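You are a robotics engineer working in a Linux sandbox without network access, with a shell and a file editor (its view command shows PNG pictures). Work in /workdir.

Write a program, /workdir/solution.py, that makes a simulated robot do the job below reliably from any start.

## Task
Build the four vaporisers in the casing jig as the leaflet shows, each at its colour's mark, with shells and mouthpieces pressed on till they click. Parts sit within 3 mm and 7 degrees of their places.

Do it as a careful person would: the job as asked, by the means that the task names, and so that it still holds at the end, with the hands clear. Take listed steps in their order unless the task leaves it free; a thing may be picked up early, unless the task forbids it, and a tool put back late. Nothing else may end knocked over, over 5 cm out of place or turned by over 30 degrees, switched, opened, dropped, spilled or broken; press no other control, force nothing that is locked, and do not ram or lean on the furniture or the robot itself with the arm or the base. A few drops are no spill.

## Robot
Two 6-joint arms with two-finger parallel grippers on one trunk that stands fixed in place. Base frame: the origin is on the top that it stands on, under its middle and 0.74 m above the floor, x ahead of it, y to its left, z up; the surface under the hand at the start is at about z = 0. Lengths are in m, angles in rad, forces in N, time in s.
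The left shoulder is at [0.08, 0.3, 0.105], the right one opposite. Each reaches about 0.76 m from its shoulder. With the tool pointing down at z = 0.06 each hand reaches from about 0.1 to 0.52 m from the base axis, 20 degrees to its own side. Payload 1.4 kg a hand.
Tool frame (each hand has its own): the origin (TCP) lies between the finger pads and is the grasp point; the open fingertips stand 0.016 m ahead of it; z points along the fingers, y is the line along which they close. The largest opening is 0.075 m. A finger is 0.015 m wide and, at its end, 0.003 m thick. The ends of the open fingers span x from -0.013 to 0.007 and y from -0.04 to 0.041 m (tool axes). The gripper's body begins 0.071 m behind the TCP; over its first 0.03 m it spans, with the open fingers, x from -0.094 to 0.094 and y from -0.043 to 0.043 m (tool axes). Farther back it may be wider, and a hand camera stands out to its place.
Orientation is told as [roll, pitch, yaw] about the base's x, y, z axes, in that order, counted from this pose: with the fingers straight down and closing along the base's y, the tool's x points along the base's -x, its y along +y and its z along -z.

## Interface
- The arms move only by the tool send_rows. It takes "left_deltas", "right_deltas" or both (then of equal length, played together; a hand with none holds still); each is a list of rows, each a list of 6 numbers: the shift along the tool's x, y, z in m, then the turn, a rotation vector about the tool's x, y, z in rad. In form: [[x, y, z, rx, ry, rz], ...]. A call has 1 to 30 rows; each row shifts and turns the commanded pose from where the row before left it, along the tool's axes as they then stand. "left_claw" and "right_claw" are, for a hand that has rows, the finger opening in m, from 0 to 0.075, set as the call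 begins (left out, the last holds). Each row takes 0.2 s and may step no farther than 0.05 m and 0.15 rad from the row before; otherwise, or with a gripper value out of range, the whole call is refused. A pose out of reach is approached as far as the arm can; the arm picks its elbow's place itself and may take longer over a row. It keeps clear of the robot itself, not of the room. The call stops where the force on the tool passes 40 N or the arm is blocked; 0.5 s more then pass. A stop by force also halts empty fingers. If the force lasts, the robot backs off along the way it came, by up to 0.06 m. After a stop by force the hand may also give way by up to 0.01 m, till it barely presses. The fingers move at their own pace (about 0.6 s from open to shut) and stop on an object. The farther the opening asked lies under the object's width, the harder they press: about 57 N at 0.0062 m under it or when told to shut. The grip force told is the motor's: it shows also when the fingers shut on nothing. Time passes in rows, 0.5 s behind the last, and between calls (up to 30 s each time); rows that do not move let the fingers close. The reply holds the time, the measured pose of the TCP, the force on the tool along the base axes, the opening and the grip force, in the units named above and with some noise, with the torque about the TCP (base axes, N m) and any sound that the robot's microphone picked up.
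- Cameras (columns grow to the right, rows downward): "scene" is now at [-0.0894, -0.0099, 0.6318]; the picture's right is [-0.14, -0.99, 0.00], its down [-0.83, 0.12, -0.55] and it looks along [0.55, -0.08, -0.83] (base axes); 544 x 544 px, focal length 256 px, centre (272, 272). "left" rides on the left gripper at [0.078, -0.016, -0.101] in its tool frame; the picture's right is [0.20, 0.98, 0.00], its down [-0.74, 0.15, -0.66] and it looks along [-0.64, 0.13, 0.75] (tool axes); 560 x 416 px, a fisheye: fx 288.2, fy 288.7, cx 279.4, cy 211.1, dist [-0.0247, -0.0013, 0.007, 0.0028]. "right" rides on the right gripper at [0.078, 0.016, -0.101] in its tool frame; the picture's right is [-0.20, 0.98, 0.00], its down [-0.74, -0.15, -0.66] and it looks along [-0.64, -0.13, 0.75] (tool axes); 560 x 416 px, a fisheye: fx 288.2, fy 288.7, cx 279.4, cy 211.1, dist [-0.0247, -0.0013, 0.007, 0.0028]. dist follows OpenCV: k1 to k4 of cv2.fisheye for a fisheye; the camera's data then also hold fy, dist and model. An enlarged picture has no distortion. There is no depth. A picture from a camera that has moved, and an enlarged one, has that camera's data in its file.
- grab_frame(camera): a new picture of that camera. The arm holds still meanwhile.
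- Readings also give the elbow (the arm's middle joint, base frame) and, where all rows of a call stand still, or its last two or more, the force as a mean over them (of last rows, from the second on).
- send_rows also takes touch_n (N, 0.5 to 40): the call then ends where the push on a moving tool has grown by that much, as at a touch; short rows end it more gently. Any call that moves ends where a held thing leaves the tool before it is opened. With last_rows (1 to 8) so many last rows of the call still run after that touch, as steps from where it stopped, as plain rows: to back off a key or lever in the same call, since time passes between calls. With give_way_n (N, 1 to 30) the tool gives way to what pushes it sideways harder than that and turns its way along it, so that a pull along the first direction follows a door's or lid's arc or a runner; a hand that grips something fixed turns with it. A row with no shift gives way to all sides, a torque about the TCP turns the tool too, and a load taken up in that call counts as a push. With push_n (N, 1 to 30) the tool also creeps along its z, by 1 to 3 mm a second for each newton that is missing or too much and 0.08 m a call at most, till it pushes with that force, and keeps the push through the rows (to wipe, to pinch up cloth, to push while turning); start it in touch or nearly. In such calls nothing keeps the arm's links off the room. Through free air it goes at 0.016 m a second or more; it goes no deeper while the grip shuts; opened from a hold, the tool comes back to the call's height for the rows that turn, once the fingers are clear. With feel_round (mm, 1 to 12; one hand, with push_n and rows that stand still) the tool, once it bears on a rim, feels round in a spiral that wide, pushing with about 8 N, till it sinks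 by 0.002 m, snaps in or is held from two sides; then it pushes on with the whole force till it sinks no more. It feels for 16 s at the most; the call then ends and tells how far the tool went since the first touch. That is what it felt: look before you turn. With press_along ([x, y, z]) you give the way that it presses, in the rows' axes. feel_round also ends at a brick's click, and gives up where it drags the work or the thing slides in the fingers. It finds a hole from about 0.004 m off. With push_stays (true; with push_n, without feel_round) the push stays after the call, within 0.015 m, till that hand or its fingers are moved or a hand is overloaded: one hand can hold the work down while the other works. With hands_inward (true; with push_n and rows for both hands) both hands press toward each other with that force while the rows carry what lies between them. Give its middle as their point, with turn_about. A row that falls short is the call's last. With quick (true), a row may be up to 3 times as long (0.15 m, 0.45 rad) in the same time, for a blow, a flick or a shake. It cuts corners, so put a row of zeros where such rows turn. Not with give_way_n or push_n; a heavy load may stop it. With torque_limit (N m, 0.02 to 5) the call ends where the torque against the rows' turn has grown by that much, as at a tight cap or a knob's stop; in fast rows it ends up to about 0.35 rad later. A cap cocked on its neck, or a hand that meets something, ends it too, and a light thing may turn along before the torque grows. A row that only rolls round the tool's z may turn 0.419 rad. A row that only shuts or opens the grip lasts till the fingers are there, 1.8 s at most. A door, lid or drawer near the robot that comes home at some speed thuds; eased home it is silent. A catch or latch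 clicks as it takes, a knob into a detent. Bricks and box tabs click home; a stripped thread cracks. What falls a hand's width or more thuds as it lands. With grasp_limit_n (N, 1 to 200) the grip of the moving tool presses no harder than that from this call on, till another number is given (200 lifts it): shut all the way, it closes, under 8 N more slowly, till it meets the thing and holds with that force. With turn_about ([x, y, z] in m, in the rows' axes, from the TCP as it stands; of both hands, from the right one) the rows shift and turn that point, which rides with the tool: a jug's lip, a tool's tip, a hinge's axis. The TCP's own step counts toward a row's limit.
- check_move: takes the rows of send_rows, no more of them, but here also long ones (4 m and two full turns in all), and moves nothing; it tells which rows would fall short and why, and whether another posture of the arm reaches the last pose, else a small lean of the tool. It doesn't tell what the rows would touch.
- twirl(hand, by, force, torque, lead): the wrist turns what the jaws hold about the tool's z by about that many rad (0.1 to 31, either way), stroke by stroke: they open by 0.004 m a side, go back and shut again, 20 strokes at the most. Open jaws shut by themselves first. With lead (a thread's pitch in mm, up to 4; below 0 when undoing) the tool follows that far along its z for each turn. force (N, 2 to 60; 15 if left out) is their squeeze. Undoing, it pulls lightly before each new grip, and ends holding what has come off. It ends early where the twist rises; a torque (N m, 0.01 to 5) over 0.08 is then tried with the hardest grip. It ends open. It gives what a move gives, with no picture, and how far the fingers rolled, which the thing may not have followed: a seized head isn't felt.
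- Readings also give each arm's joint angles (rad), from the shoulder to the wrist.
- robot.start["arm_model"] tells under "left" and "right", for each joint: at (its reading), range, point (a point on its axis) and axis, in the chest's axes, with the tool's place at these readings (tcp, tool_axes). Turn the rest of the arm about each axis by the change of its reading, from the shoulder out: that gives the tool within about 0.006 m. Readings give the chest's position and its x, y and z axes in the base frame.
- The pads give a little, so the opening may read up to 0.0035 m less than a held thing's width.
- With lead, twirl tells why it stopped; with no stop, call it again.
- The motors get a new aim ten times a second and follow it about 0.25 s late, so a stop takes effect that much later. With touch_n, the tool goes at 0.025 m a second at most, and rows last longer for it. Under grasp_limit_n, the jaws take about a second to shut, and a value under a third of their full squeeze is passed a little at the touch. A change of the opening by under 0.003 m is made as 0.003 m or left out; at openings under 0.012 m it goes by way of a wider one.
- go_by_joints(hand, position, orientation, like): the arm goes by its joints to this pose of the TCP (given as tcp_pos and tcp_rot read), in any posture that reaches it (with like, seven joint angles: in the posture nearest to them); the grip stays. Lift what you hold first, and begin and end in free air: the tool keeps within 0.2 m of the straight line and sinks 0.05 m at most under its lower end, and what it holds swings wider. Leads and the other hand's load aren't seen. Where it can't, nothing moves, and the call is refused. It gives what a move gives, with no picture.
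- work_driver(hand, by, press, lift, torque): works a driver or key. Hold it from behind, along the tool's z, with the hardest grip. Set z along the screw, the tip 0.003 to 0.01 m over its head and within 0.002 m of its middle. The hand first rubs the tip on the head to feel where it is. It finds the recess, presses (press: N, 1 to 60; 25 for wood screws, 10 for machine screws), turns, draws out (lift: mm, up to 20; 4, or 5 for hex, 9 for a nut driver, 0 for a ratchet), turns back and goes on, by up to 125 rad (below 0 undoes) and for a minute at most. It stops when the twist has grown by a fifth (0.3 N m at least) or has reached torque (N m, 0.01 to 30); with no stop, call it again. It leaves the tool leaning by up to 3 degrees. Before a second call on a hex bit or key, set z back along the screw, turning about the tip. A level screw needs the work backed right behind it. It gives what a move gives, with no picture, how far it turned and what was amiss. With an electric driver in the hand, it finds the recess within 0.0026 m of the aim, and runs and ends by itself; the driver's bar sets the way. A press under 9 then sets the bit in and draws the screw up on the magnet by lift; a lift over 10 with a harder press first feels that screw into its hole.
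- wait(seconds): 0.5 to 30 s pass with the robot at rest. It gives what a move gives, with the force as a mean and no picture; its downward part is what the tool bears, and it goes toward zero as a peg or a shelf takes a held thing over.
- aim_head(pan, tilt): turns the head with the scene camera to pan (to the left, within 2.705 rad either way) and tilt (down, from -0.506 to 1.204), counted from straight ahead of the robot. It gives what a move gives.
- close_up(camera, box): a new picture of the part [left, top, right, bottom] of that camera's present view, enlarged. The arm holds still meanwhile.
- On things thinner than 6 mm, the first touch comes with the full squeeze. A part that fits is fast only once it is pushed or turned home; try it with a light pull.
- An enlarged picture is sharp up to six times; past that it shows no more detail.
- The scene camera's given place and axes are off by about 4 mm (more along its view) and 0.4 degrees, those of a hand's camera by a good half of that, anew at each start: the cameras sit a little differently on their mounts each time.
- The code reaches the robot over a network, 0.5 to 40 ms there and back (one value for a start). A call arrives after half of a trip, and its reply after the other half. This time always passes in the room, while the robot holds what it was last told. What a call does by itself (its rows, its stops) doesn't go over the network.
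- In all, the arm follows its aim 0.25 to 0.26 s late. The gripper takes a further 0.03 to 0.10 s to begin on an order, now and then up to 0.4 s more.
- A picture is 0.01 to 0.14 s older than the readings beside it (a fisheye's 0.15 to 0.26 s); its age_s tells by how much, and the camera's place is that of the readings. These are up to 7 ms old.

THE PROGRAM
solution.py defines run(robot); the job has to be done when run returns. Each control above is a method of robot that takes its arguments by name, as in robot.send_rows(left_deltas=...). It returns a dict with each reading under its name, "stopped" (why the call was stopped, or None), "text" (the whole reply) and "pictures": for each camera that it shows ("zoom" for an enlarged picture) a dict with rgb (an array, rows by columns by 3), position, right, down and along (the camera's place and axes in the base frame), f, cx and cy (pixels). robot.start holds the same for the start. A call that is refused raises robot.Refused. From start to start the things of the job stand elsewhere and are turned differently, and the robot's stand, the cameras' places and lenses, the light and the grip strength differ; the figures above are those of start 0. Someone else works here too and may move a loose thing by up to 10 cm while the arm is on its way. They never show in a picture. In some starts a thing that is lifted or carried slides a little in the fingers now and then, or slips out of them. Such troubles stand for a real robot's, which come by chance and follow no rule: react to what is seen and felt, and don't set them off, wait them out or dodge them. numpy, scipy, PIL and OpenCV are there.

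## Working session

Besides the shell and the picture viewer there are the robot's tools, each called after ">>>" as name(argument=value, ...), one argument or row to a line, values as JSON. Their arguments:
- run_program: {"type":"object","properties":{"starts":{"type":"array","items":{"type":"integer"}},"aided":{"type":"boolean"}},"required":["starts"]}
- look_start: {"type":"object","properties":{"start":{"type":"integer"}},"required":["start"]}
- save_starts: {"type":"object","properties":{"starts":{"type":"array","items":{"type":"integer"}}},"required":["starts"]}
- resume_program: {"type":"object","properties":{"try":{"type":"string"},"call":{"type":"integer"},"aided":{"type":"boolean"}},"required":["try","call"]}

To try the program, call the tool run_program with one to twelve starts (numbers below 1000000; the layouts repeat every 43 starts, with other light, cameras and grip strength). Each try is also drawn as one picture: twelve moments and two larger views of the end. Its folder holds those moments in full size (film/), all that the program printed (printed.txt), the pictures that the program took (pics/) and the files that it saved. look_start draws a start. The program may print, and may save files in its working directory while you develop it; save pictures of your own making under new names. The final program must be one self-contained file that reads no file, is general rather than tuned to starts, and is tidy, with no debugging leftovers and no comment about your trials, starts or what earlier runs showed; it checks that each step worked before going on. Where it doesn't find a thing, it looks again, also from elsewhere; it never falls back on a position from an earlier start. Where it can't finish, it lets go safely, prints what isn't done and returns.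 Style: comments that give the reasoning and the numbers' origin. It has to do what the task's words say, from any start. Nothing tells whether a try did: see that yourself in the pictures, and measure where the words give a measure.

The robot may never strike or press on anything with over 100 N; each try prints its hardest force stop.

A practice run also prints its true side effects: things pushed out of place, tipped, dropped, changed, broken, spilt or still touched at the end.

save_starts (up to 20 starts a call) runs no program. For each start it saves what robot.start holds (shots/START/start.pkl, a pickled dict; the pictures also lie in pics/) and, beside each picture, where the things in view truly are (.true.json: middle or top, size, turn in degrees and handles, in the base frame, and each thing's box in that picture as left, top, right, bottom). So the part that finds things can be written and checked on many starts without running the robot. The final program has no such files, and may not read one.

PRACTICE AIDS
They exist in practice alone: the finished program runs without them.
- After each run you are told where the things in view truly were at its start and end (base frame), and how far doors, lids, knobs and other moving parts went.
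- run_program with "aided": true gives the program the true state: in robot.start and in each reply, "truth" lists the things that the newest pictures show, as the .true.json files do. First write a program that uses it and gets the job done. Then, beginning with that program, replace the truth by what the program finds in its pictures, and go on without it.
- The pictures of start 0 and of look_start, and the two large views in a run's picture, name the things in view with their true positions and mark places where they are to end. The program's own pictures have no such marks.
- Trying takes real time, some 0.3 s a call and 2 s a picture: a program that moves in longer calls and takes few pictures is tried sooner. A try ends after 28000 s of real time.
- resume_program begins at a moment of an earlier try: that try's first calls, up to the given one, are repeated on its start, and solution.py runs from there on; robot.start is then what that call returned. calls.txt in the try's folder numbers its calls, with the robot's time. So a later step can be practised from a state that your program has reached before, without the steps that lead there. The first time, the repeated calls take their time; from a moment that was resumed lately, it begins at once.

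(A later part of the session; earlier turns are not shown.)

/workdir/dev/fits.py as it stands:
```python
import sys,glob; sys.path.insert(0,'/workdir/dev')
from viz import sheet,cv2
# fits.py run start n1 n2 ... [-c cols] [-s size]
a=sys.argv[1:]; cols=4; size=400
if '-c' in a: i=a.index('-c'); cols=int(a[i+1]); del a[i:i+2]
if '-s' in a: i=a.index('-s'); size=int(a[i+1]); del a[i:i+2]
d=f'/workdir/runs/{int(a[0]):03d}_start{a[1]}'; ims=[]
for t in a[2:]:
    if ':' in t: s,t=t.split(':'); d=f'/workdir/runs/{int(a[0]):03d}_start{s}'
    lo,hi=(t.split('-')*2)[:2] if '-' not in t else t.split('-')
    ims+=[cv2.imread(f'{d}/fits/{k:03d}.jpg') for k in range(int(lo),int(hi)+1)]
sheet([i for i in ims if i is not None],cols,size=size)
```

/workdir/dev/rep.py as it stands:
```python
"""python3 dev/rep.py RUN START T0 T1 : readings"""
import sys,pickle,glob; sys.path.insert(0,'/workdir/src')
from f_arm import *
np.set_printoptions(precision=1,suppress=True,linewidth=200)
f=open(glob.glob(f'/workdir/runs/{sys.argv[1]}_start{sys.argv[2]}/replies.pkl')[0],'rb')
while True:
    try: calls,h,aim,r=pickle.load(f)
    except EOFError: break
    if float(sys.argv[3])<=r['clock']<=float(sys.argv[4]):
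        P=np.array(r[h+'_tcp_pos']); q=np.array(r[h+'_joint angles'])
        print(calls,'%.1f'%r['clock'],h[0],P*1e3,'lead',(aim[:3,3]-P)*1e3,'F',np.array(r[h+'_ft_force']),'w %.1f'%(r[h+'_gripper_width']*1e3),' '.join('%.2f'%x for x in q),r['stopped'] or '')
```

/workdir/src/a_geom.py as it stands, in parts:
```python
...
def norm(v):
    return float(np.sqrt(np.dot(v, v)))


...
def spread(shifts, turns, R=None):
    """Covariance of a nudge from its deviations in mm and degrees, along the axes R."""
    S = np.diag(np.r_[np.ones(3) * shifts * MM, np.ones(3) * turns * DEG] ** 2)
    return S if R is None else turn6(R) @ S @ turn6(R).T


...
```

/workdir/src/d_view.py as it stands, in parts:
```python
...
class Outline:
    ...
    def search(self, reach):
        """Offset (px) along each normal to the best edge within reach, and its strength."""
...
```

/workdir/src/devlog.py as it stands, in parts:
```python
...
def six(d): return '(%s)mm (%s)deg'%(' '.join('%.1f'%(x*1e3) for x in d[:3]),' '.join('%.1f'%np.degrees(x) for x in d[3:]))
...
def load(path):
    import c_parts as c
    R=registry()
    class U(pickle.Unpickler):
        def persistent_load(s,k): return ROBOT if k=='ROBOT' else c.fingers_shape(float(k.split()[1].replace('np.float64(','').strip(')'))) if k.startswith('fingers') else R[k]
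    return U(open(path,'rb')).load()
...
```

```bash
cd /workdir; export OMP_NUM_THREADS=1; awk '$1>=440 && $1<=482' runs/018_start2/dev.txt | grep -E "sink|press|lowered|peck| ! |base" | cut -c1-130 | tail -42; awk '$1>=1468 && $1<=1495' runs/018_start2/dev.txt | grep -vE "CK" | cut -c1-130; python3 dev/rep.py 018 2 1466 1478; python3 dev/fits.py 018 1 179 180 -c 2 -s 400
```

```text
 441  791    base (-1.3 -0.9 -0.8)mm (0.1 -0.1 0.5)deg
 442  794    peck 0 (-0.4 0.1 9.2)mm (0.0 -0.0 -0.1)deg [ 1.1 -0.6 -0.1]
 444  796       sink 3.0 (0.1 -1.1 -2.6)mm (0.0 0.0 -0.1)deg [ 0.6  1.1 -0.4]
 445  798       sink 4.5 (0.4 -1.2 -3.5)mm (0.2 0.0 -0.1)deg [-0.6 -0.2  0.4]
 446  800       sink 6.0 (0.3 -0.9 -4.1)mm (0.2 -0.1 -0.0)deg [ 1.1 -0.5  6.4]
 446  800    lowered True lip 7.4 (-0.8 -0.4 5.3)mm (-0.1 -0.2 -0.0)deg [ 1.1 -0.5  6.4]
 447  806    base (-1.1 -0.9 -0.8)mm (0.0 -0.1 0.6)deg
 450  810    peck 1 (-0.1 -0.0 9.8)mm (0.0 0.1 0.0)deg [ 1.2 -1.1 -0.7]
 451  812       sink 3.0 (0.4 0.5 -1.8)mm (-0.1 0.0 0.1)deg [-0.4  0.1  0.3]
 452  814       sink 4.5 (0.4 0.4 -4.2)mm (-0.1 -0.1 0.1)deg [ 0.7 -0.3  0.4]
 452  815       sink 6.0 (0.9 0.5 -4.5)mm (-0.1 -0.1 0.1)deg [-0.5 -0.2  0.9]
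 453  817       sink 8.0 (0.7 0.4 -5.0)mm (-0.1 -0.2 0.1)deg [ 0.5 -0.5  7.7]
 453  817    lowered True lip 7.4 (0.2 -0.9 4.4)mm (-0.2 0.1 0.1)deg [ 0.5 -0.5  7.7]
 455  819       press (0.4 0.5 3.7)mm (0.0 0.0 0.0)deg [ 0.4 -1.4 11.3] []
 456  821       press (0.5 0.9 3.4)mm (0.0 0.0 0.0)deg [ 0.4  0.4 14.5] []
 457  823       press (0.6 1.1 2.6)mm (0.0 0.0 0.0)deg [ 0.4 -1.2 22.1] []
 458  825       press (0.5 1.5 1.9)mm (0.0 0.0 0.0)deg [-0.3 -0.3 24. ] []
 459  828       press (0.0 3.2 0.4)mm (0.0 0.0 0.0)deg [-0.2 -1.6 22.6] []
 460  830       press (-1.2 3.9 -1.5)mm (0.0 0.0 0.0)deg [-1.1 -0.7 23.7] []
 461  832       press (-1.6 3.6 -2.2)mm (0.0 0.0 0.0)deg [ 0.1 -0.8 33.1] []
 462  835       press (-1.7 4.0 -2.7)mm (0.0 0.0 0.0)deg [-1.6 -0.7 33.4] []
 463  837    ! stopped in row 3 (left hand): the force on the tool passed its limit at 40 N (the readings are from after the stop)
 466  844    base (0.1 0.3 0.4)mm (-0.2 -0.0 0.8)deg
 469  850    peck 2 (0.4 -0.8 9.4)mm (-0.1 0.1 0.2)deg [ 1.7 -1.   0.2]
 470  852       sink 3.0 (-0.5 0.5 -3.0)mm (0.0 -0.1 0.2)deg [1. 0. 1.]
 471  853       sink 4.5 (-0.8 0.1 -4.6)mm (-0.1 -0.1 0.2)deg [0.  0.  0.7]
 472  855       sink 6.0 (-0.6 0.2 -5.9)mm (-0.1 -0.2 0.2)deg [ 1.2 -0.7  0.5]
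 473  857       sink 8.0 (-0.4 -1.0 -7.6)mm (-0.1 -0.2 0.2)deg [0.6 0.7 0.2]
 474  858       sink 10.0 (-0.6 -0.4 -9.4)mm (-0.1 -0.2 0.3)deg [0.5 0.5 0.8]
 475  860       sink 12.0 (-0.2 0.0 -11.1)mm (-0.1 -0.2 0.3)deg [ 0.  -0.3  5.7]
 475  860    lowered True lip 7.4 (0.2 -1.2 -1.7)mm (-0.2 0.1 0.3)deg [ 0.  -0.3  5.7]
 476  862       press (0.8 -0.3 -2.3)mm (0.0 0.0 0.0)deg [-0.3  1.2  7.3] []
 477  865       press (0.7 0.0 -2.6)mm (0.0 0.0 0.0)deg [-0.1  1.   9.9] []
 478  867    ! heard: snap
 478  867       press (-0.0 -0.1 -3.7)mm (0.0 0.0 0.0)deg [ 1.  -0.3 14.9] ['snap']
1470 2710    #189 red mouthpiece sup 0.94 n 228
1470 2710    sharp 0.82 surprise 0.6 (-0.2 -0.5 -0.3)mm (-0.0 -0.0 0.1)deg
1473 2714    closing (0.3 -0.5 -0.9)mm (-0.0 0.1 0.1)deg [ 0.2 -0.7 -0.2]
1474 2715    ! stopped in row 1 (left hand): the force on the tool passed its limit at 40 N (the readings are from after the stop)
1474 2715    width 9.2 of 10.4 58.1 [-0.51  0.36  3.24]
1476 2719    in hand (1.1 -0.8 2.9)mm (1.7 -0.0 -0.9)deg step (1.1 -0.8 2.9)mm (1.7 -0.0 -0.9)deg sharp 0.72
1476 2719    #190 held sup 0.91 n 187
1476 2719    carry 11 rows, top 240
1479 2728    jig (0.1 0.4 -0.0)mm (-0.0 0.0 0.0)deg sd (0.1 0.3 0.4)mm (0.1 0.2 0.0)deg
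1479 2728    in hand (1.1 -0.7 3.0)mm (1.4 0.3 -1.1)deg step (0.0 0.1 0.0)mm (-0.2 0.4 -0.2)deg sharp 0.67
1479 2728    base (-0.5 0.0 -0.2)mm (0.4 -0.5 1.5)deg
1479 2728    #191 aim sup 0.99 n 353 sup 0.90 n 187 sup 0.94 n 257
1481 2732    jig (-0.3 -0.1 0.5)mm (-0.0 0.0 -0.1)deg sd (0.1 0.3 0.4)mm (0.1 0.2 0.0)deg
1481 2733    in hand (1.2 -0.6 2.9)mm (1.3 0.3 -1.1)deg step (0.0 0.1 -0.0)mm (-0.1 -0.0 -0.1)deg sharp 0.66
1481 2733    base (-0.6 -0.0 -0.6)mm (0.6 -0.5 0.9)deg
1481 2733    #192 aim sup 0.99 n 347 sup 0.91 n 188 sup 0.92 n 185
1483 2736    peck 0 (0.2 -0.1 7.2)mm (-0.3 -0.2 -0.1)deg [ 0.6 -0.9  0.6]
1484 2738       sink 3.0 (-0.2 0.4 -2.9)mm (-0.1 0.3 -0.1)deg [ 0.3 -0.1  0.8]
1485 2740       sink 4.5 (-0.4 0.2 -4.3)mm (-0.1 0.3 -0.1)deg [ 0.6 -1.3  0.7]
1486 2742       sink 6.0 (-0.3 0.2 -5.8)mm (-0.2 0.3 -0.2)deg [ 1.7  0.  -0.5]
1487 2745       sink 8.0 (0.7 0.1 -6.8)mm (-0.3 0.1 -0.1)deg [ 0.1 -0.1  1.7]
1488 2747       sink 10.0 (0.4 -0.2 -7.5)mm (-0.3 -0.0 -0.2)deg [ 1.3 -0.6  7.7]
1488 2747    lowered True lip 5.0 (0.5 0.4 -0.5)mm (0.0 -0.3 -0.2)deg [ 1.3 -0.6  7.7]
1489 2750       press (0.1 -1.1 -1.0)mm (0.0 0.0 0.0)deg [ 1.1  0.5 12.8] []
1490 2753       press (0.6 -0.6 -1.4)mm (0.0 0.0 0.0)deg [-0.7 -0.3 16.4] []
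1491 2755    ! heard: snap
1491 2755       press (0.0 -0.5 -3.1)mm (0.0 0.0 0.0)deg [-0.1  0.8 17.9] ['snap']
1036 1469.6 l [  94.  -103.2   71.2] lead [-0.4  0.5  0. ] F [0.  1.5 0.4] w 24.8 1.46 0.49 0.00 1.41 1.03 1.61 0.39 
1038 1471.0 l [  94.5 -109.7   41.3] lead [1.2 1.  0.2] F [0.5 0.7 1.8] w 24.8 1.46 0.54 0.00 1.46 0.95 1.62 0.39 
1039 1471.8 l [  96.1 -109.8   40.7] lead [ 1.3  1.3 -0.9] F [-0.9  0.9  0.1] w 24.8 1.46 0.54 0.00 1.46 0.94 1.62 0.39 
1040 1472.5 l [  96.8 -108.9   37.8] lead [0.8 0.6 0.9] F [ 0.6 -2.5  0.7] w 24.8 1.46 0.53 0.00 1.48 0.93 1.62 0.39 
1041 1473.2 l [  96.9 -109.7   38.7] lead [0.2 0.8 1.7] F [ 0.2 -0.7 -0.2] w 24.8 1.46 0.53 0.00 1.48 0.93 1.62 0.39 
1042 1474.0 l [  95.2 -112.    43.9] lead [ 1.9  3.1 -3.5] F [ 0.  -2.5  3.3] w 9.2 1.46 0.53 0.00 1.47 0.93 1.62 0.39 stopped in row 1 (left hand): the force on the tool passed its limit at 40 N (the readings are from after the stop); the commanded pose is now the measured one
1043 1475.5 l [  94.7 -109.6   66.6] lead [ 0.7 -2.2  2.4] F [ 0.6  0.1 -1.1] w 9.2 1.46 0.51 0.00 1.40 1.02 1.62 0.39 
```

View /tmp/m.png

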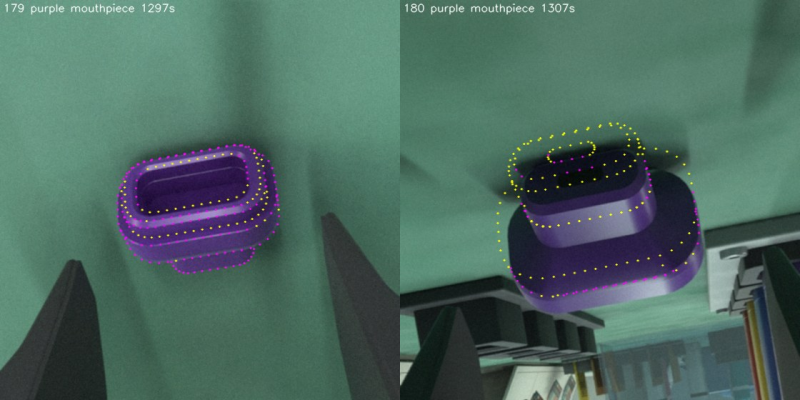

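```bash
cd /workdir; export OMP_NUM_THREADS=1; cat > /tmp/t.py <<'E'
import sys; sys.path[:0]=['/workdir/src','/workdir/dev']
import devlog as dev,re,glob
from j_job import *
tag,view,fits=dev.load('/workdir/runs/018_start1/fits/180.pkl'); f=fits[0]
v,shape,guess,prior,others,slack=f.args
print('cam z',view.C[2,3],'dist',norm(guess[:3,3]),'slack',slack,'sd',dev.six(np.sqrt(np.diag(prior))))
for sl,ex in ((3,0),(6,0),(6,2),(10,3),(15,4)):
    g=Fit(v,shape,guess,prior+spread(ex,ex),others,sl*MM); print(sl,ex,'%.2f %.2f'%(g.support,g.sharpness),dev.six(gap(view.C@guess,view.C@g.T)))
for d in sorted(glob.glob('/workdir/runs/018_start*')):
    out='';on=False
    for l in open(d+'/dev.txt'):
        t=l[10:].strip()
        if t.startswith('MOVE'): 
            if out: print(out)
            on='shell' in t and 'final' in t; out=d[-1]+' '+l[:4] if on else ''; st=0
        if not on: continue
        if t.startswith('lowered') and 'lip 63' in t: st=1
        elif st and t.startswith('base'): out+=' base'+re.search(r'\(.*?\)',t)[0]
        elif st and t.startswith('#') and 'aim' in t: out+=' '+'/'.join(re.findall(r'sup (\S+)',t)[1:])
        elif st and t.startswith('lowered'): out+=' ->'+re.search(r'\(.*?\)',t)[0]
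E
python3 /tmp/t.py
```

```text
cam z 0.043309212659132595 dist 0.16945668158604327 slack 0.001 sd (1.6 1.7 1.6)mm (0.6 0.6 0.7)deg
3 0 0.42 0.32 (0.6 -0.4 -1.0)mm (-0.1 -0.4 0.2)deg
6 0 0.42 0.32 (0.6 -0.4 -1.0)mm (-0.1 -0.4 0.2)deg
6 2 0.42 0.32 (0.6 -0.2 -1.1)mm (-0.4 -0.7 0.1)deg
10 3 0.43 0.33 (0.4 7.2 9.7)mm (3.9 -0.8 -1.5)deg
15 4 0.48 0.35 (0.3 6.4 10.7)mm (5.6 -0.6 -1.3)deg
0  408 base(0.0 0.1 -0.1) 0.90/0.86 ->(-1.3 0.8 -0.7)
0  510
0  534 base(0.0 -0.0 -0.0) 0.96/0.00 ->(-0.9 -0.3 -0.9)
0  619 base(0.1 -0.0 0.1) 0.95/0.88 ->(0.4 -0.3 -1.2)
0  718 base(-0.3 -0.5 -0.5) 0.84/0.71 ->(-0.1 -0.7 -0.6)
1  477 base(-0.3 0.1 -0.2) 0.90/0.87 ->(-1.1 0.3 -0.1)
1  565 base(-0.6 0.2 -0.3) 0.90/0.98 ->(0.2 -0.5 -0.1)
1  646 base(0.1 -0.6 0.1) 0.86/0.62 ->(-0.3 0.0 -0.8)
1  768 base(-0.5 0.4 -0.4) 0.93/0.92 ->(-0.7 -0.3 -0.6)
2  402 base(-1.3 -0.9 -0.8) 0.92/0.61 ->(-0.8 -0.4 5.3) base(-1.1 -0.9 -0.8) 0.92/0.55 ->(0.2 -0.9 4.4) base(0.1 0.3 0.4) 0.91/0.66 ->(0.2 -1.2 -1.7)
2  517
2  586 base(-1.7 0.7 0.7) 0.79/0.75 ->(0.4 -0.1 3.8) base(-0.6 0.2 0.0) 0.83/0.73 ->(-0.4 0.0 -1.1)
2  744 base(0.0 -0.0 -0.0) 0.91/0.00 ->(-0.1 -0.2 5.3) base(-0.5 0.1 -0.2) 0.91/0.97 ->(-0.9 -0.1 5.0) base(0.0 0.0 -0.0) 0.91/0.00 ->(-1.2 -0.6 -0.8)
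2  888 base(-0.3 -0.3 -0.1) 0.91/0.80 ->(0.6 1.0 4.8) base(-0.3 -0.4 -0.5) 0.86/0.89 ->(0.0 -0.6 4.5)
3  676 base(-0.4 -0.5 -0.5) 0.95/0.81 ->(0.0 -0.1 -0.4)
3  768 base(-0.0 -0.0 0.0) 0.92/0.00 ->(0.2 -0.1 -1.1)
3  873 base(-1.0 0.2 -1.5) 0.95/0.90 ->(-0.1 -0.1 6.3) base(-1.1 0.2 -1.5) 0.94/0.92 ->(0.1 -0.3 6.2) base(0.3 -0.0 0.4) 0.95/0.97 ->(-0.1 -0.2 -1.6)
3  992 base(-1.0 0.4 -1.6) 0.94/0.83 ->(0.1 -0.6 5.9) base(-1.2 0.2 -1.7) 0.96/0.96 ->(-0.2 -1.6 0.2)
```

```bash
cd /workdir; ls; wc -l src/*.py; cat dev/cfg.py; cat solution.py
```

```text
dev
hist
mont.py
pics
runs
shots
solution.py
src
start0
   113 src/a_geom.py
   103 src/b_shape.py
   183 src/c_parts.py
   271 src/d_view.py
   109 src/devlog.py
   279 src/e_find.py
   364 src/f_arm.py
   420 src/g_plan.py
   303 src/h_bench.py
   373 src/i_hands.py
   165 src/j_job.py
  2683 total
LIMIT=3300
import sys; sys.path[:0]=['/workdir/src','/workdir/dev']
import traceback, devlog as dev, j_job
def run(robot):
    robot=dev.begin(robot)
    try:
        if dev.CFG.get('RESUME'): __import__(dev.CFG['EXPERIMENT']).run(*dev.resume())
        elif dev.CFG.get('EXPERIMENT'): __import__(dev.CFG['EXPERIMENT']).run(robot)
        else: j_job.run(robot)
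    except dev.OverTime: dev.say('OVER TIME'); print('over time')
    except Exception: dev.say(traceback.format_exc()); print(traceback.format_exc()[-600:])
```

```bash
cd /workdir; cat src/a_geom.py src/b_shape.py src/c_parts.py
```

```text
import functools
import itertools
import re

import cv2
import numpy as np
from scipy.sparse.csgraph import dijkstra
from scipy.spatial import ConvexHull
from scipy.spatial.distance import cdist
from scipy.spatial.transform import Rotation
import devlog as dev  # DEV

# ---------------------------------------------------------------------------
# Geometry. Poses are 4x4 matrices; lengths in m, angles in rad.
# ---------------------------------------------------------------------------
MM = 0.001
DEG = np.pi / 180
UP = np.array([0.0, 0.0, 1.0])
DOWN = np.diag([-1.0, 1.0, -1.0])  # the tool's axes at roll = pitch = yaw = 0


def norm(v):
    return float(np.sqrt(np.dot(v, v)))


def unit(v):
    return v / (np.linalg.norm(v, axis=-1, keepdims=True) + 1e-12)


def wrap(angle, period=2 * np.pi):
    return (angle + period / 2) % period - period / 2


def skew(v):
    return np.array([[0, -v[2], v[1]], [v[2], 0, -v[0]], [-v[1], v[0], 0]])


def rot(v):
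    """Rotation matrix of a rotation vector."""
    return cv2.Rodrigues(np.array(v, float))[0]


def rotvec(R):
    return Rotation.from_matrix(R).as_rotvec()


def rx(a):
    c, s = np.cos(a), np.sin(a)
    return np.array([[1, 0, 0], [0, c, -s], [0, s, c]])


def ry(a):
    c, s = np.cos(a), np.sin(a)
    return np.array([[c, 0, s], [0, 1, 0], [-s, 0, c]])


def rz(a):
    c, s = np.cos(a), np.sin(a)
    return np.array([[c, -s, 0], [s, c, 0], [0, 0, 1]])


def pose(R=None, p=(0, 0, 0)):
    T = np.eye(4)
    if R is not None:
        T[:3, :3] = R
    T[:3, 3] = p
    return T


HALF_TURN = pose(rz(np.pi))


def shift(x=0.0, y=0.0, z=0.0):
    return pose(None, (x, y, z))


def inv(T):
    return pose(T[:3, :3].T, -T[:3, :3].T @ T[:3, 3])


def apply(T, P):
    return np.asarray(P) @ T[:3, :3].T + T[:3, 3]


def nudge(T, d):
    """T shifted by d[:3] and turned about its own origin by d[3:], both in the outer axes."""
    return pose(rot(d[3:]) @ T[:3, :3], T[:3, 3] + d[:3])


def gap(A, B):
    """The nudge that takes pose A to pose B."""
    return np.r_[B[:3, 3] - A[:3, 3], rotvec(B[:3, :3] @ A[:3, :3].T)]


def within(A, B, point, distance, degrees):
    """Whether two poses of a thing agree, at a point of it."""
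    d = gap(A @ shift(*point), B @ shift(*point))
    return norm(d[:3]) < distance and norm(d[3:]) < degrees * DEG


def turn6(R):
    """R as it acts on a nudge."""
    return np.kron(np.eye(2), R)


def spread(shifts, turns, R=None):
    """Covariance of a nudge from its deviations in mm and degrees, along the axes R."""
    S = np.diag(np.r_[np.ones(3) * shifts * MM, np.ones(3) * turns * DEG] ** 2)
    return S if R is None else turn6(R) @ S @ turn6(R).T


def ramp(x, lo, hi):
    return np.clip((x - lo) / (hi - lo), 0, 1)
from a_geom import *  # DEV


# ---------------------------------------------------------------------------
# Shapes: every thing is a union of painted convex pieces.
# ---------------------------------------------------------------------------
BENCH, RED, YELLOW, BLUE, PURPLE, WHITE, BLACK, MIXED, LIGHT = range(9)
COLOURS = {RED: "red", YELLOW: "yellow", BLUE: "blue", PURPLE: "purple"}


def ring(z, length, width, radius=0.0, x=0.0, y=0.0):
    """Corner points (m) of a rounded rectangle given in mm."""
    arc = np.linspace(0, np.pi / 2, 7 if radius > 4.5 else 4 if radius > 0 else 1)
    points = []
    for k, (sx, sy) in enumerate(((1, 1), (-1, 1), (-1, -1), (1, -1))):
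        for a in arc + k * np.pi / 2:
            points.append((x + sx * (length / 2 - radius) + radius * np.cos(a),
                           y + sy * (width / 2 - radius) + radius * np.sin(a), z))
    return np.array(points) * MM


def along_edges(A, B, spacing):
    """Evenly spaced points on the segments A-B, with the index of each one's segment."""
    counts = np.maximum(1, np.round(np.linalg.norm(B - A, axis=1) / spacing)).astype(int)
    index = np.repeat(np.arange(len(A)), counts)
    part = np.concatenate([(np.arange(n) + 0.5) / n for n in counts])[:, None]
    return A[index] + part * (B - A)[index], index


class Piece:
    """The convex hull of some points. A rough piece fills space, but its edges are not sought."""

    def __init__(self, paint, *points, dark=False, rough=False):
        self.paint, self.dark, self.rough = paint, dark, rough
        hull = ConvexHull(np.vstack(points))
        self.corners = hull.points[hull.vertices]
        self.middle, self.span = self.corners.mean(0), (self.corners[:, 2].min(), self.corners[:, 2].max())
        self.planes = np.unique(hull.equations.round(6), axis=0)
        normals = hull.equations[:, :3]
        edges = [(*np.delete(hull.simplices[i], k), i, j)
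                 for i, row in enumerate(hull.neighbors) for k, j in enumerate(row)
                 if i < j and normals[i] @ normals[j] < 0.9995]
        a, b, i, j = np.array(edges).T
        self.edges = hull.points[a], hull.points[b], normals[i], normals[j]

    def scaled(self, scale):
        piece = Piece(self.paint, self.corners * scale, dark=self.dark, rough=self.rough)
        a, b, n1, n2 = self.edges
        piece.edges = a * scale, b * scale, unit(n1 / scale), unit(n2 / scale)
        return piece


class Shape:
    """Pieces, and points on their edges that a picture can be searched for."""

    def __init__(self, pieces, spacing=2 * MM):
        self.pieces = pieces
        self.corners = np.vstack([p.corners for p in pieces])
        self.low, self.high = self.corners.min(0), self.corners.max(0)
        self.centre = (self.low + self.high) / 2
        self.radius = np.linalg.norm(self.corners - self.centre, axis=1).max()
        A, B, n1, n2 = (np.vstack(column) for column in zip(*(p.edges for p in pieces)))
        self.points, i = along_edges(A, B, spacing)
        self.tangents, self.n1, self.n2 = unit(B - A)[i], n1[i], n2[i]
        self.crease = np.abs((self.n1 * self.n2).sum(1) - 0.9) > 0.0999
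        self.exact = np.repeat([not p.rough for p in pieces], [len(p.edges[0]) for p in pieces])[i]
        self.planes = np.vstack([p.planes for p in pieces])
        self.first = np.cumsum([0] + [len(p.planes) for p in pieces[:-1]])
        self.paints = np.array([p.paint for p in pieces])

    def hit(self, T, rays):
        """Depth and piece where rays from the origin first meet the shape at pose T."""
        eye = inv(T)[:3, 3]
        slope = (rays @ T[:3, :3] @ self.planes[:, :3].T).astype(np.float32)
        height = (self.planes[:, :3] @ eye + self.planes[:, 3]).astype(np.float32)
        t = -height / np.where(np.abs(slope) < 1e-9, np.float32(1e-9), slope)
        enter = np.maximum.reduceat(np.where(slope < 0, t, -np.inf), self.first, axis=1)
        leave = np.minimum.reduceat(np.where(slope >= 0, t, np.inf), self.first, axis=1)
        enter[(enter > leave) | (enter < 0)] = np.inf
        nearest = enter.argmin(1)
        return enter[np.arange(len(rays)), nearest], nearest

    def distance(self, P):
        """Signed distance of points from the shape; a little too small beside corners."""
        heights = P @ self.planes[:, :3].T + self.planes[:, 3]
        return np.maximum.reduceat(heights, self.first, axis=1).min(1)


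def block(paint, z0, z1, *outline, rough=False, **place):
    return Piece(paint, ring(z0, *outline, **place), ring(z1, *outline, **place), rough=rough)


def filler(z0, z1, *outline, **place):
    return block(MIXED, z0, z1, *outline, rough=True, **place)


def hollow(paint, z, *outline, facing=1, deep=0.0):
    """The mouth of a hollow in a face at height z: a dark film, with its edge `deep` down a chamfer."""
    piece = Piece(paint, ring(z - 0.03, *outline), ring(z + 0.03, *outline), dark=True)
    edge = ring(z - facing * deep, *outline)
    normal = np.tile(facing * UP, (len(edge), 1))
    piece.edges = edge, np.roll(edge, 1, 0), normal, normal
    return piece
from b_shape import *  # DEV

# ---------------------------------------------------------------------------
# The things of the job. Sizes are in mm, measured from their outlines in enlarged pictures.
# A part's origin is the middle of its underside as built, z up, x along its length.
# ---------------------------------------------------------------------------
BODY = (38, 24, 9)  # length, width and corner radius of cap, shell and mouthpiece
BORE = (33.9, 19.8, 7)  # the shell's inside
SPIGOT = (33.6, 19.5, 6.7)  # what cap and mouthpiece push into the shell
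BOSS = (16, 9.6, 2.9)  # on top of the seal


def inset(outline, by):
    return tuple(size - k * by for size, k in zip(outline, (2, 2, 1)))


def cap_shape(paint):
    return Shape([Piece(paint, ring(0, *inset(BODY, 0.7)), ring(0.6, *BODY), ring(9.9, *BODY)),
                  Piece(paint, ring(9.9, *SPIGOT), ring(15.9, *SPIGOT), ring(17.4, *inset(SPIGOT, 1))),
                  hollow(paint, 17.4, 29, 14, 1.8, deep=1.4)])


def shell_shape(paint):
    return Shape([block(paint, 0, 61.9, *BODY), block(WHITE, 61.9, 67.1, *BODY), block(paint, 67.1, 73.2, *BODY),
                  hollow(paint, 73.2, *BORE, deep=0.8), hollow(paint, 0, *BORE, facing=-1, deep=0.8)])


@functools.lru_cache
def open_shell(paint):
    """The shell as a tube, through whose mouth the seal can be seen."""
    rings = [ring(z, *outline)[np.arange(28) % 7 % 2 == 0] for z in (0, 73.2) for outline in (BODY, BORE)]
    return Shape([Piece(paint, *(r[[k - 1, k]] for r in rings), rough=True) for k in range(16)], spacing=1)


def mouthpiece_shape(paint):
    root, tip = (23.6, 11.1, 5), (22.8, 10.5, 5)
    return Shape([Piece(paint, ring(0, *inset(SPIGOT, 1.1)), ring(1.1, *SPIGOT), ring(5, *SPIGOT)),
                  Piece(paint, ring(5, *BODY), ring(12.7, *BODY), ring(19.3, *root)),
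                  Piece(paint, ring(19.3, *root), ring(30.1, *tip), ring(31.5, *inset(tip, 1.4))),
                  hollow(paint, 0, 26, 13, 4, facing=-1), hollow(BLACK, 31.5, 8.1, 2.8, 1.3)])


def core_shape(_):
    """Battery towards -x, circuit board towards +x, pad and pin on top. The cell between
    battery and pad mirrors whatever is near, so it has no paint."""
    pad, battery = (31.5, 18.4, 8), (21.3, 13.1, 1.6)
    return Shape([Piece(WHITE, ring(38, *pad), ring(69.6, *pad), ring(70.5, *inset(pad, 0.9))),
                  Piece(BLUE, ring(3.4, *inset(battery, 1), x=-1.7), ring(4.4, *battery, x=-1.7),
                        ring(20.5, *battery, x=-1.7), ring(21.5, *inset(battery, 1), x=-1.7)),
                  filler(21.5, 38, 21.8, 13, 6, x=-1.1), block(BLACK, 0, 38, 1, 12.1, x=12.2),
                  block(WHITE, 70.5, 80, 2.3, 2.3, 1.1), hollow(WHITE, 70.5, 9.2, 9.2, 4.5)])


def seal_shape(_):
    return Shape([block(WHITE, 0, 2.9, 32.2, 18.4, 6.8),
                  Piece(WHITE, ring(2.9, *BOSS), ring(13.1, *BOSS), ring(13.6, *inset(BOSS, 0.5))),
                  hollow(BLACK, 13.6, 3.4, 3.4, 1.65)], spacing=1.5 * MM)


@functools.lru_cache
def squeezed_seal(axis, width):
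    """A seal that is gripped by its boss gives all over, by as much as the boss does."""
    scale = np.where(np.arange(3) == axis, min(width / MM / BOSS[axis], 1), 1)
    return Shape([piece.scaled(scale) for piece in seal_shape(WHITE).pieces], spacing=1.5 * MM)


PITCH = 62  # from nest to nest
PLATE = 6  # the jig's top
NEST = 5.9  # a nest's rim over the plate


def jig_shape():
    """x runs from the red to the purple nest, y away from the marks; z = 0 is the bench.
    The plate's sides mirror the mat, so only its top has edges."""
    pieces = [block(WHITE, PLATE - 0.1, PLATE, 263.2, 71.5, y=-6.05), filler(0, PLATE - 0.1, 263.2, 71.5, y=-6.05)]
    for k, colour in enumerate(COLOURS):
        x = (k - 1.5) * PITCH
        pieces += [block(BLACK, PLATE, PLATE + NEST, 52.1, 38.05, 4.3, x=x),
                   filler(PLATE + NEST, PLATE + NEST + 0.05, 41, 27, 10, x=x),
                   block(colour, PLATE - 0.1, PLATE + 0.05, 36, 12.9, x=x, y=-30.5)]
    return Shape(pieces, spacing=3 * MM)


JIG = jig_shape()

# Sections through a finger: z, x from, x to, inner and outer face counted from the opening.
FINGER = [(16, -7.2, 5.5, -0.1, 2.8), (-11.1, -30.9, 5.2, 0.85, 7.9), (-46, -62.3, 4.9, 3.0, 22.8),
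          (-56, -94, 4.9, 3.5, 26), (-75, -94, 4.9, 3.5, 26)]


def fingers_shape(opening):
    """The gripper as its own camera sees it, in the tool's frame."""
    pieces = [filler(-100, -71, 112, 90, x=-38)]
    for side in (1, -1):
        cuts = [np.array([(x, side * (opening / MM / 2 + y), z) for x in (x0, x1) for y in (y0, y1)]) * MM
                for z, x0, x1, y0, y1 in FINGER]
        pieces += [Piece(BLACK, *cuts[:2]), Piece(BLACK, *cuts[1:3]), Piece(MIXED, *cuts[2:], rough=True)]
    shape = Shape(pieces); shape.opening = float(opening); return shape  # DEV
    return Shape(pieces)


RACK = Shape([block(BLACK, 0, 4, 244, 40)]
             + [block(BLACK, 4, 20, 42, 28, 3, x=(k - 1.5) * PITCH) for k in range(4)], spacing=3 * MM)
LEAFLET = Shape([Piece(WHITE, ring(0, 424, 190, y=95), ring(258, 424, 4, y=152))], spacing=6 * MM)
LID_HANDLE = block(BLUE, 90, 111.3, 15.3, 55.2, 4)
LID = Shape([LID_HANDLE, filler(0, 92, 118, 200)], spacing=6 * MM)
POLE_FOOT = Shape([block(MIXED, 0, 45, 110, 110, 54)], spacing=1)
ARM_FOOT = Shape([block(MIXED, 0, 135, 72, 72, 30, x=4)], spacing=1)
UPPER_ARM = Shape([block(MIXED, 10, 300, 80, 80, 15)], spacing=1)
ARM_PLATE = Shape([block(BLACK, 0, 3, 72, 204)], spacing=1)


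class Kind:
    """A kind of part; heights are in mm, angles in degrees.

    level: the height of its underside over the jig's plate when it is built in.
    rise: how far over that it clears what it goes onto; lips: the heights at which it can catch on an edge.
    rests: the ways it may be found, as (turn from upright, how usual).
    lies: those in which it may be laid down, as (turn, cost); tips_back: tilts from which it falls upright.
    lean: the most that the tool may lean to build it in; lever: how far beside it the wrist may then be.
    drop: it may be let fall from so far over its place. squeeze: the grip, in N.
    """

    def __init__(self, name, build, level, rise, lips, rests, lies, tips_back=(), lean=31, lever=30, drop=0,
                 squeeze=200, clicks=False):
        self.name, self.level, self.rise, self.lips = name, level * MM, rise * MM, np.array(lips) * MM
        self.coloured, self.symmetric = build not in (core_shape, seal_shape), build is not core_shape
        self.shapes = {paint: build(paint) for paint in (COLOURS if self.coloured else [WHITE])}
        self.centre = next(iter(self.shapes.values())).centre
        self.rests = [(np.eye(3), 1.0)] + rests
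        # (turn at rest, tilt at which it is let go, cost)
        self.ways_down = [(np.eye(3), 0.0, 0.3 * (not self.symmetric))] + [(R, 0.0, cost) for R, cost in lies] \
            + [(np.eye(3), sign * tilt * DEG, tilt / 20) for tilt in tips_back for sign in (1, -1)]
        self.lean, self.lever, self.drop = lean * DEG, lever * MM, drop * MM
        self.squeeze, self.clicks = squeeze, clicks


def sides(turn, degrees, weight):
    return [(turn(sign * degrees * DEG), weight) for sign in (1, -1)]


CAP = Kind("end cap", cap_shape, 0, NEST, [NEST], [(rx(np.pi), 0.5), (rx(90 * DEG), 0.4)],
           sides(rx, 90, 2), tips_back=(15, 30), lean=50, lever=150, drop=4.5)
CORE = Kind("core", core_shape, 3, 14.4, [14.4], sides(rx, 86, 1) + sides(rx, 69, 0.9) + sides(ry, 86, 0.8)
            + sides(ry, 67, 0.9), sides(rx, 86, 0), lean=60, lever=100)
SHELL = Kind("shell", shell_shape, 10, 73, [63.5, 7.4], [(rx(90 * DEG), 1), (ry(90 * DEG), 0.5), (rx(np.pi), 0.6)],
             sides(rx, 90, 0), clicks=True)
SEAL = Kind("top seal", seal_shape, 73.5, 9.7, [9.7], [(rx(np.pi), 0.4), (rx(110 * DEG), 0.5)],
            sides(rx, 110, 2), tips_back=(15, 30), lever=150, drop=4.5, squeeze=10)
MOUTHPIECE = Kind("mouthpiece", mouthpiece_shape, 78.2, 8.9, [5], [(rx(111 * DEG), 1), (rx(np.pi), 0.4)],
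                  sides(rx, 111, 0), tips_back=(12, 24), clicks=True)
STEPS = (CAP, CORE, SHELL, SEAL, MOUTHPIECE)  # the leaflet's order


class Thing:
    """Something on the bench, at pose T."""

    def __init__(self, name, shape, T):
        self.name, self.shape, self.T = name, shape, T

    @property
    def middle(self):
        return apply(self.T, self.shape.centre)


class Part(Thing):
    """A part of the job. T is None while it is not known where it is."""

    def __init__(self, kind, colour):
        self.kind, self.paint = kind, colour if kind.coloured else WHITE
        super().__init__(f"{COLOURS[colour]} {kind.name}" if kind.coloured else kind.name, kind.shapes[self.paint], None)
        self.doubt = None  # the covariance of T
        self.last_seen = None  # where it was when it was lost
        self.failed = []  # the (arm, grip) pairs that went wrong
        self.clicked = False

    def lose(self, where=None):
        self.last_seen, self.T = self.middle if where is None else where, None


def new_parts():
    return [Part(kind, colour) for kind in STEPS for colour in COLOURS]
```

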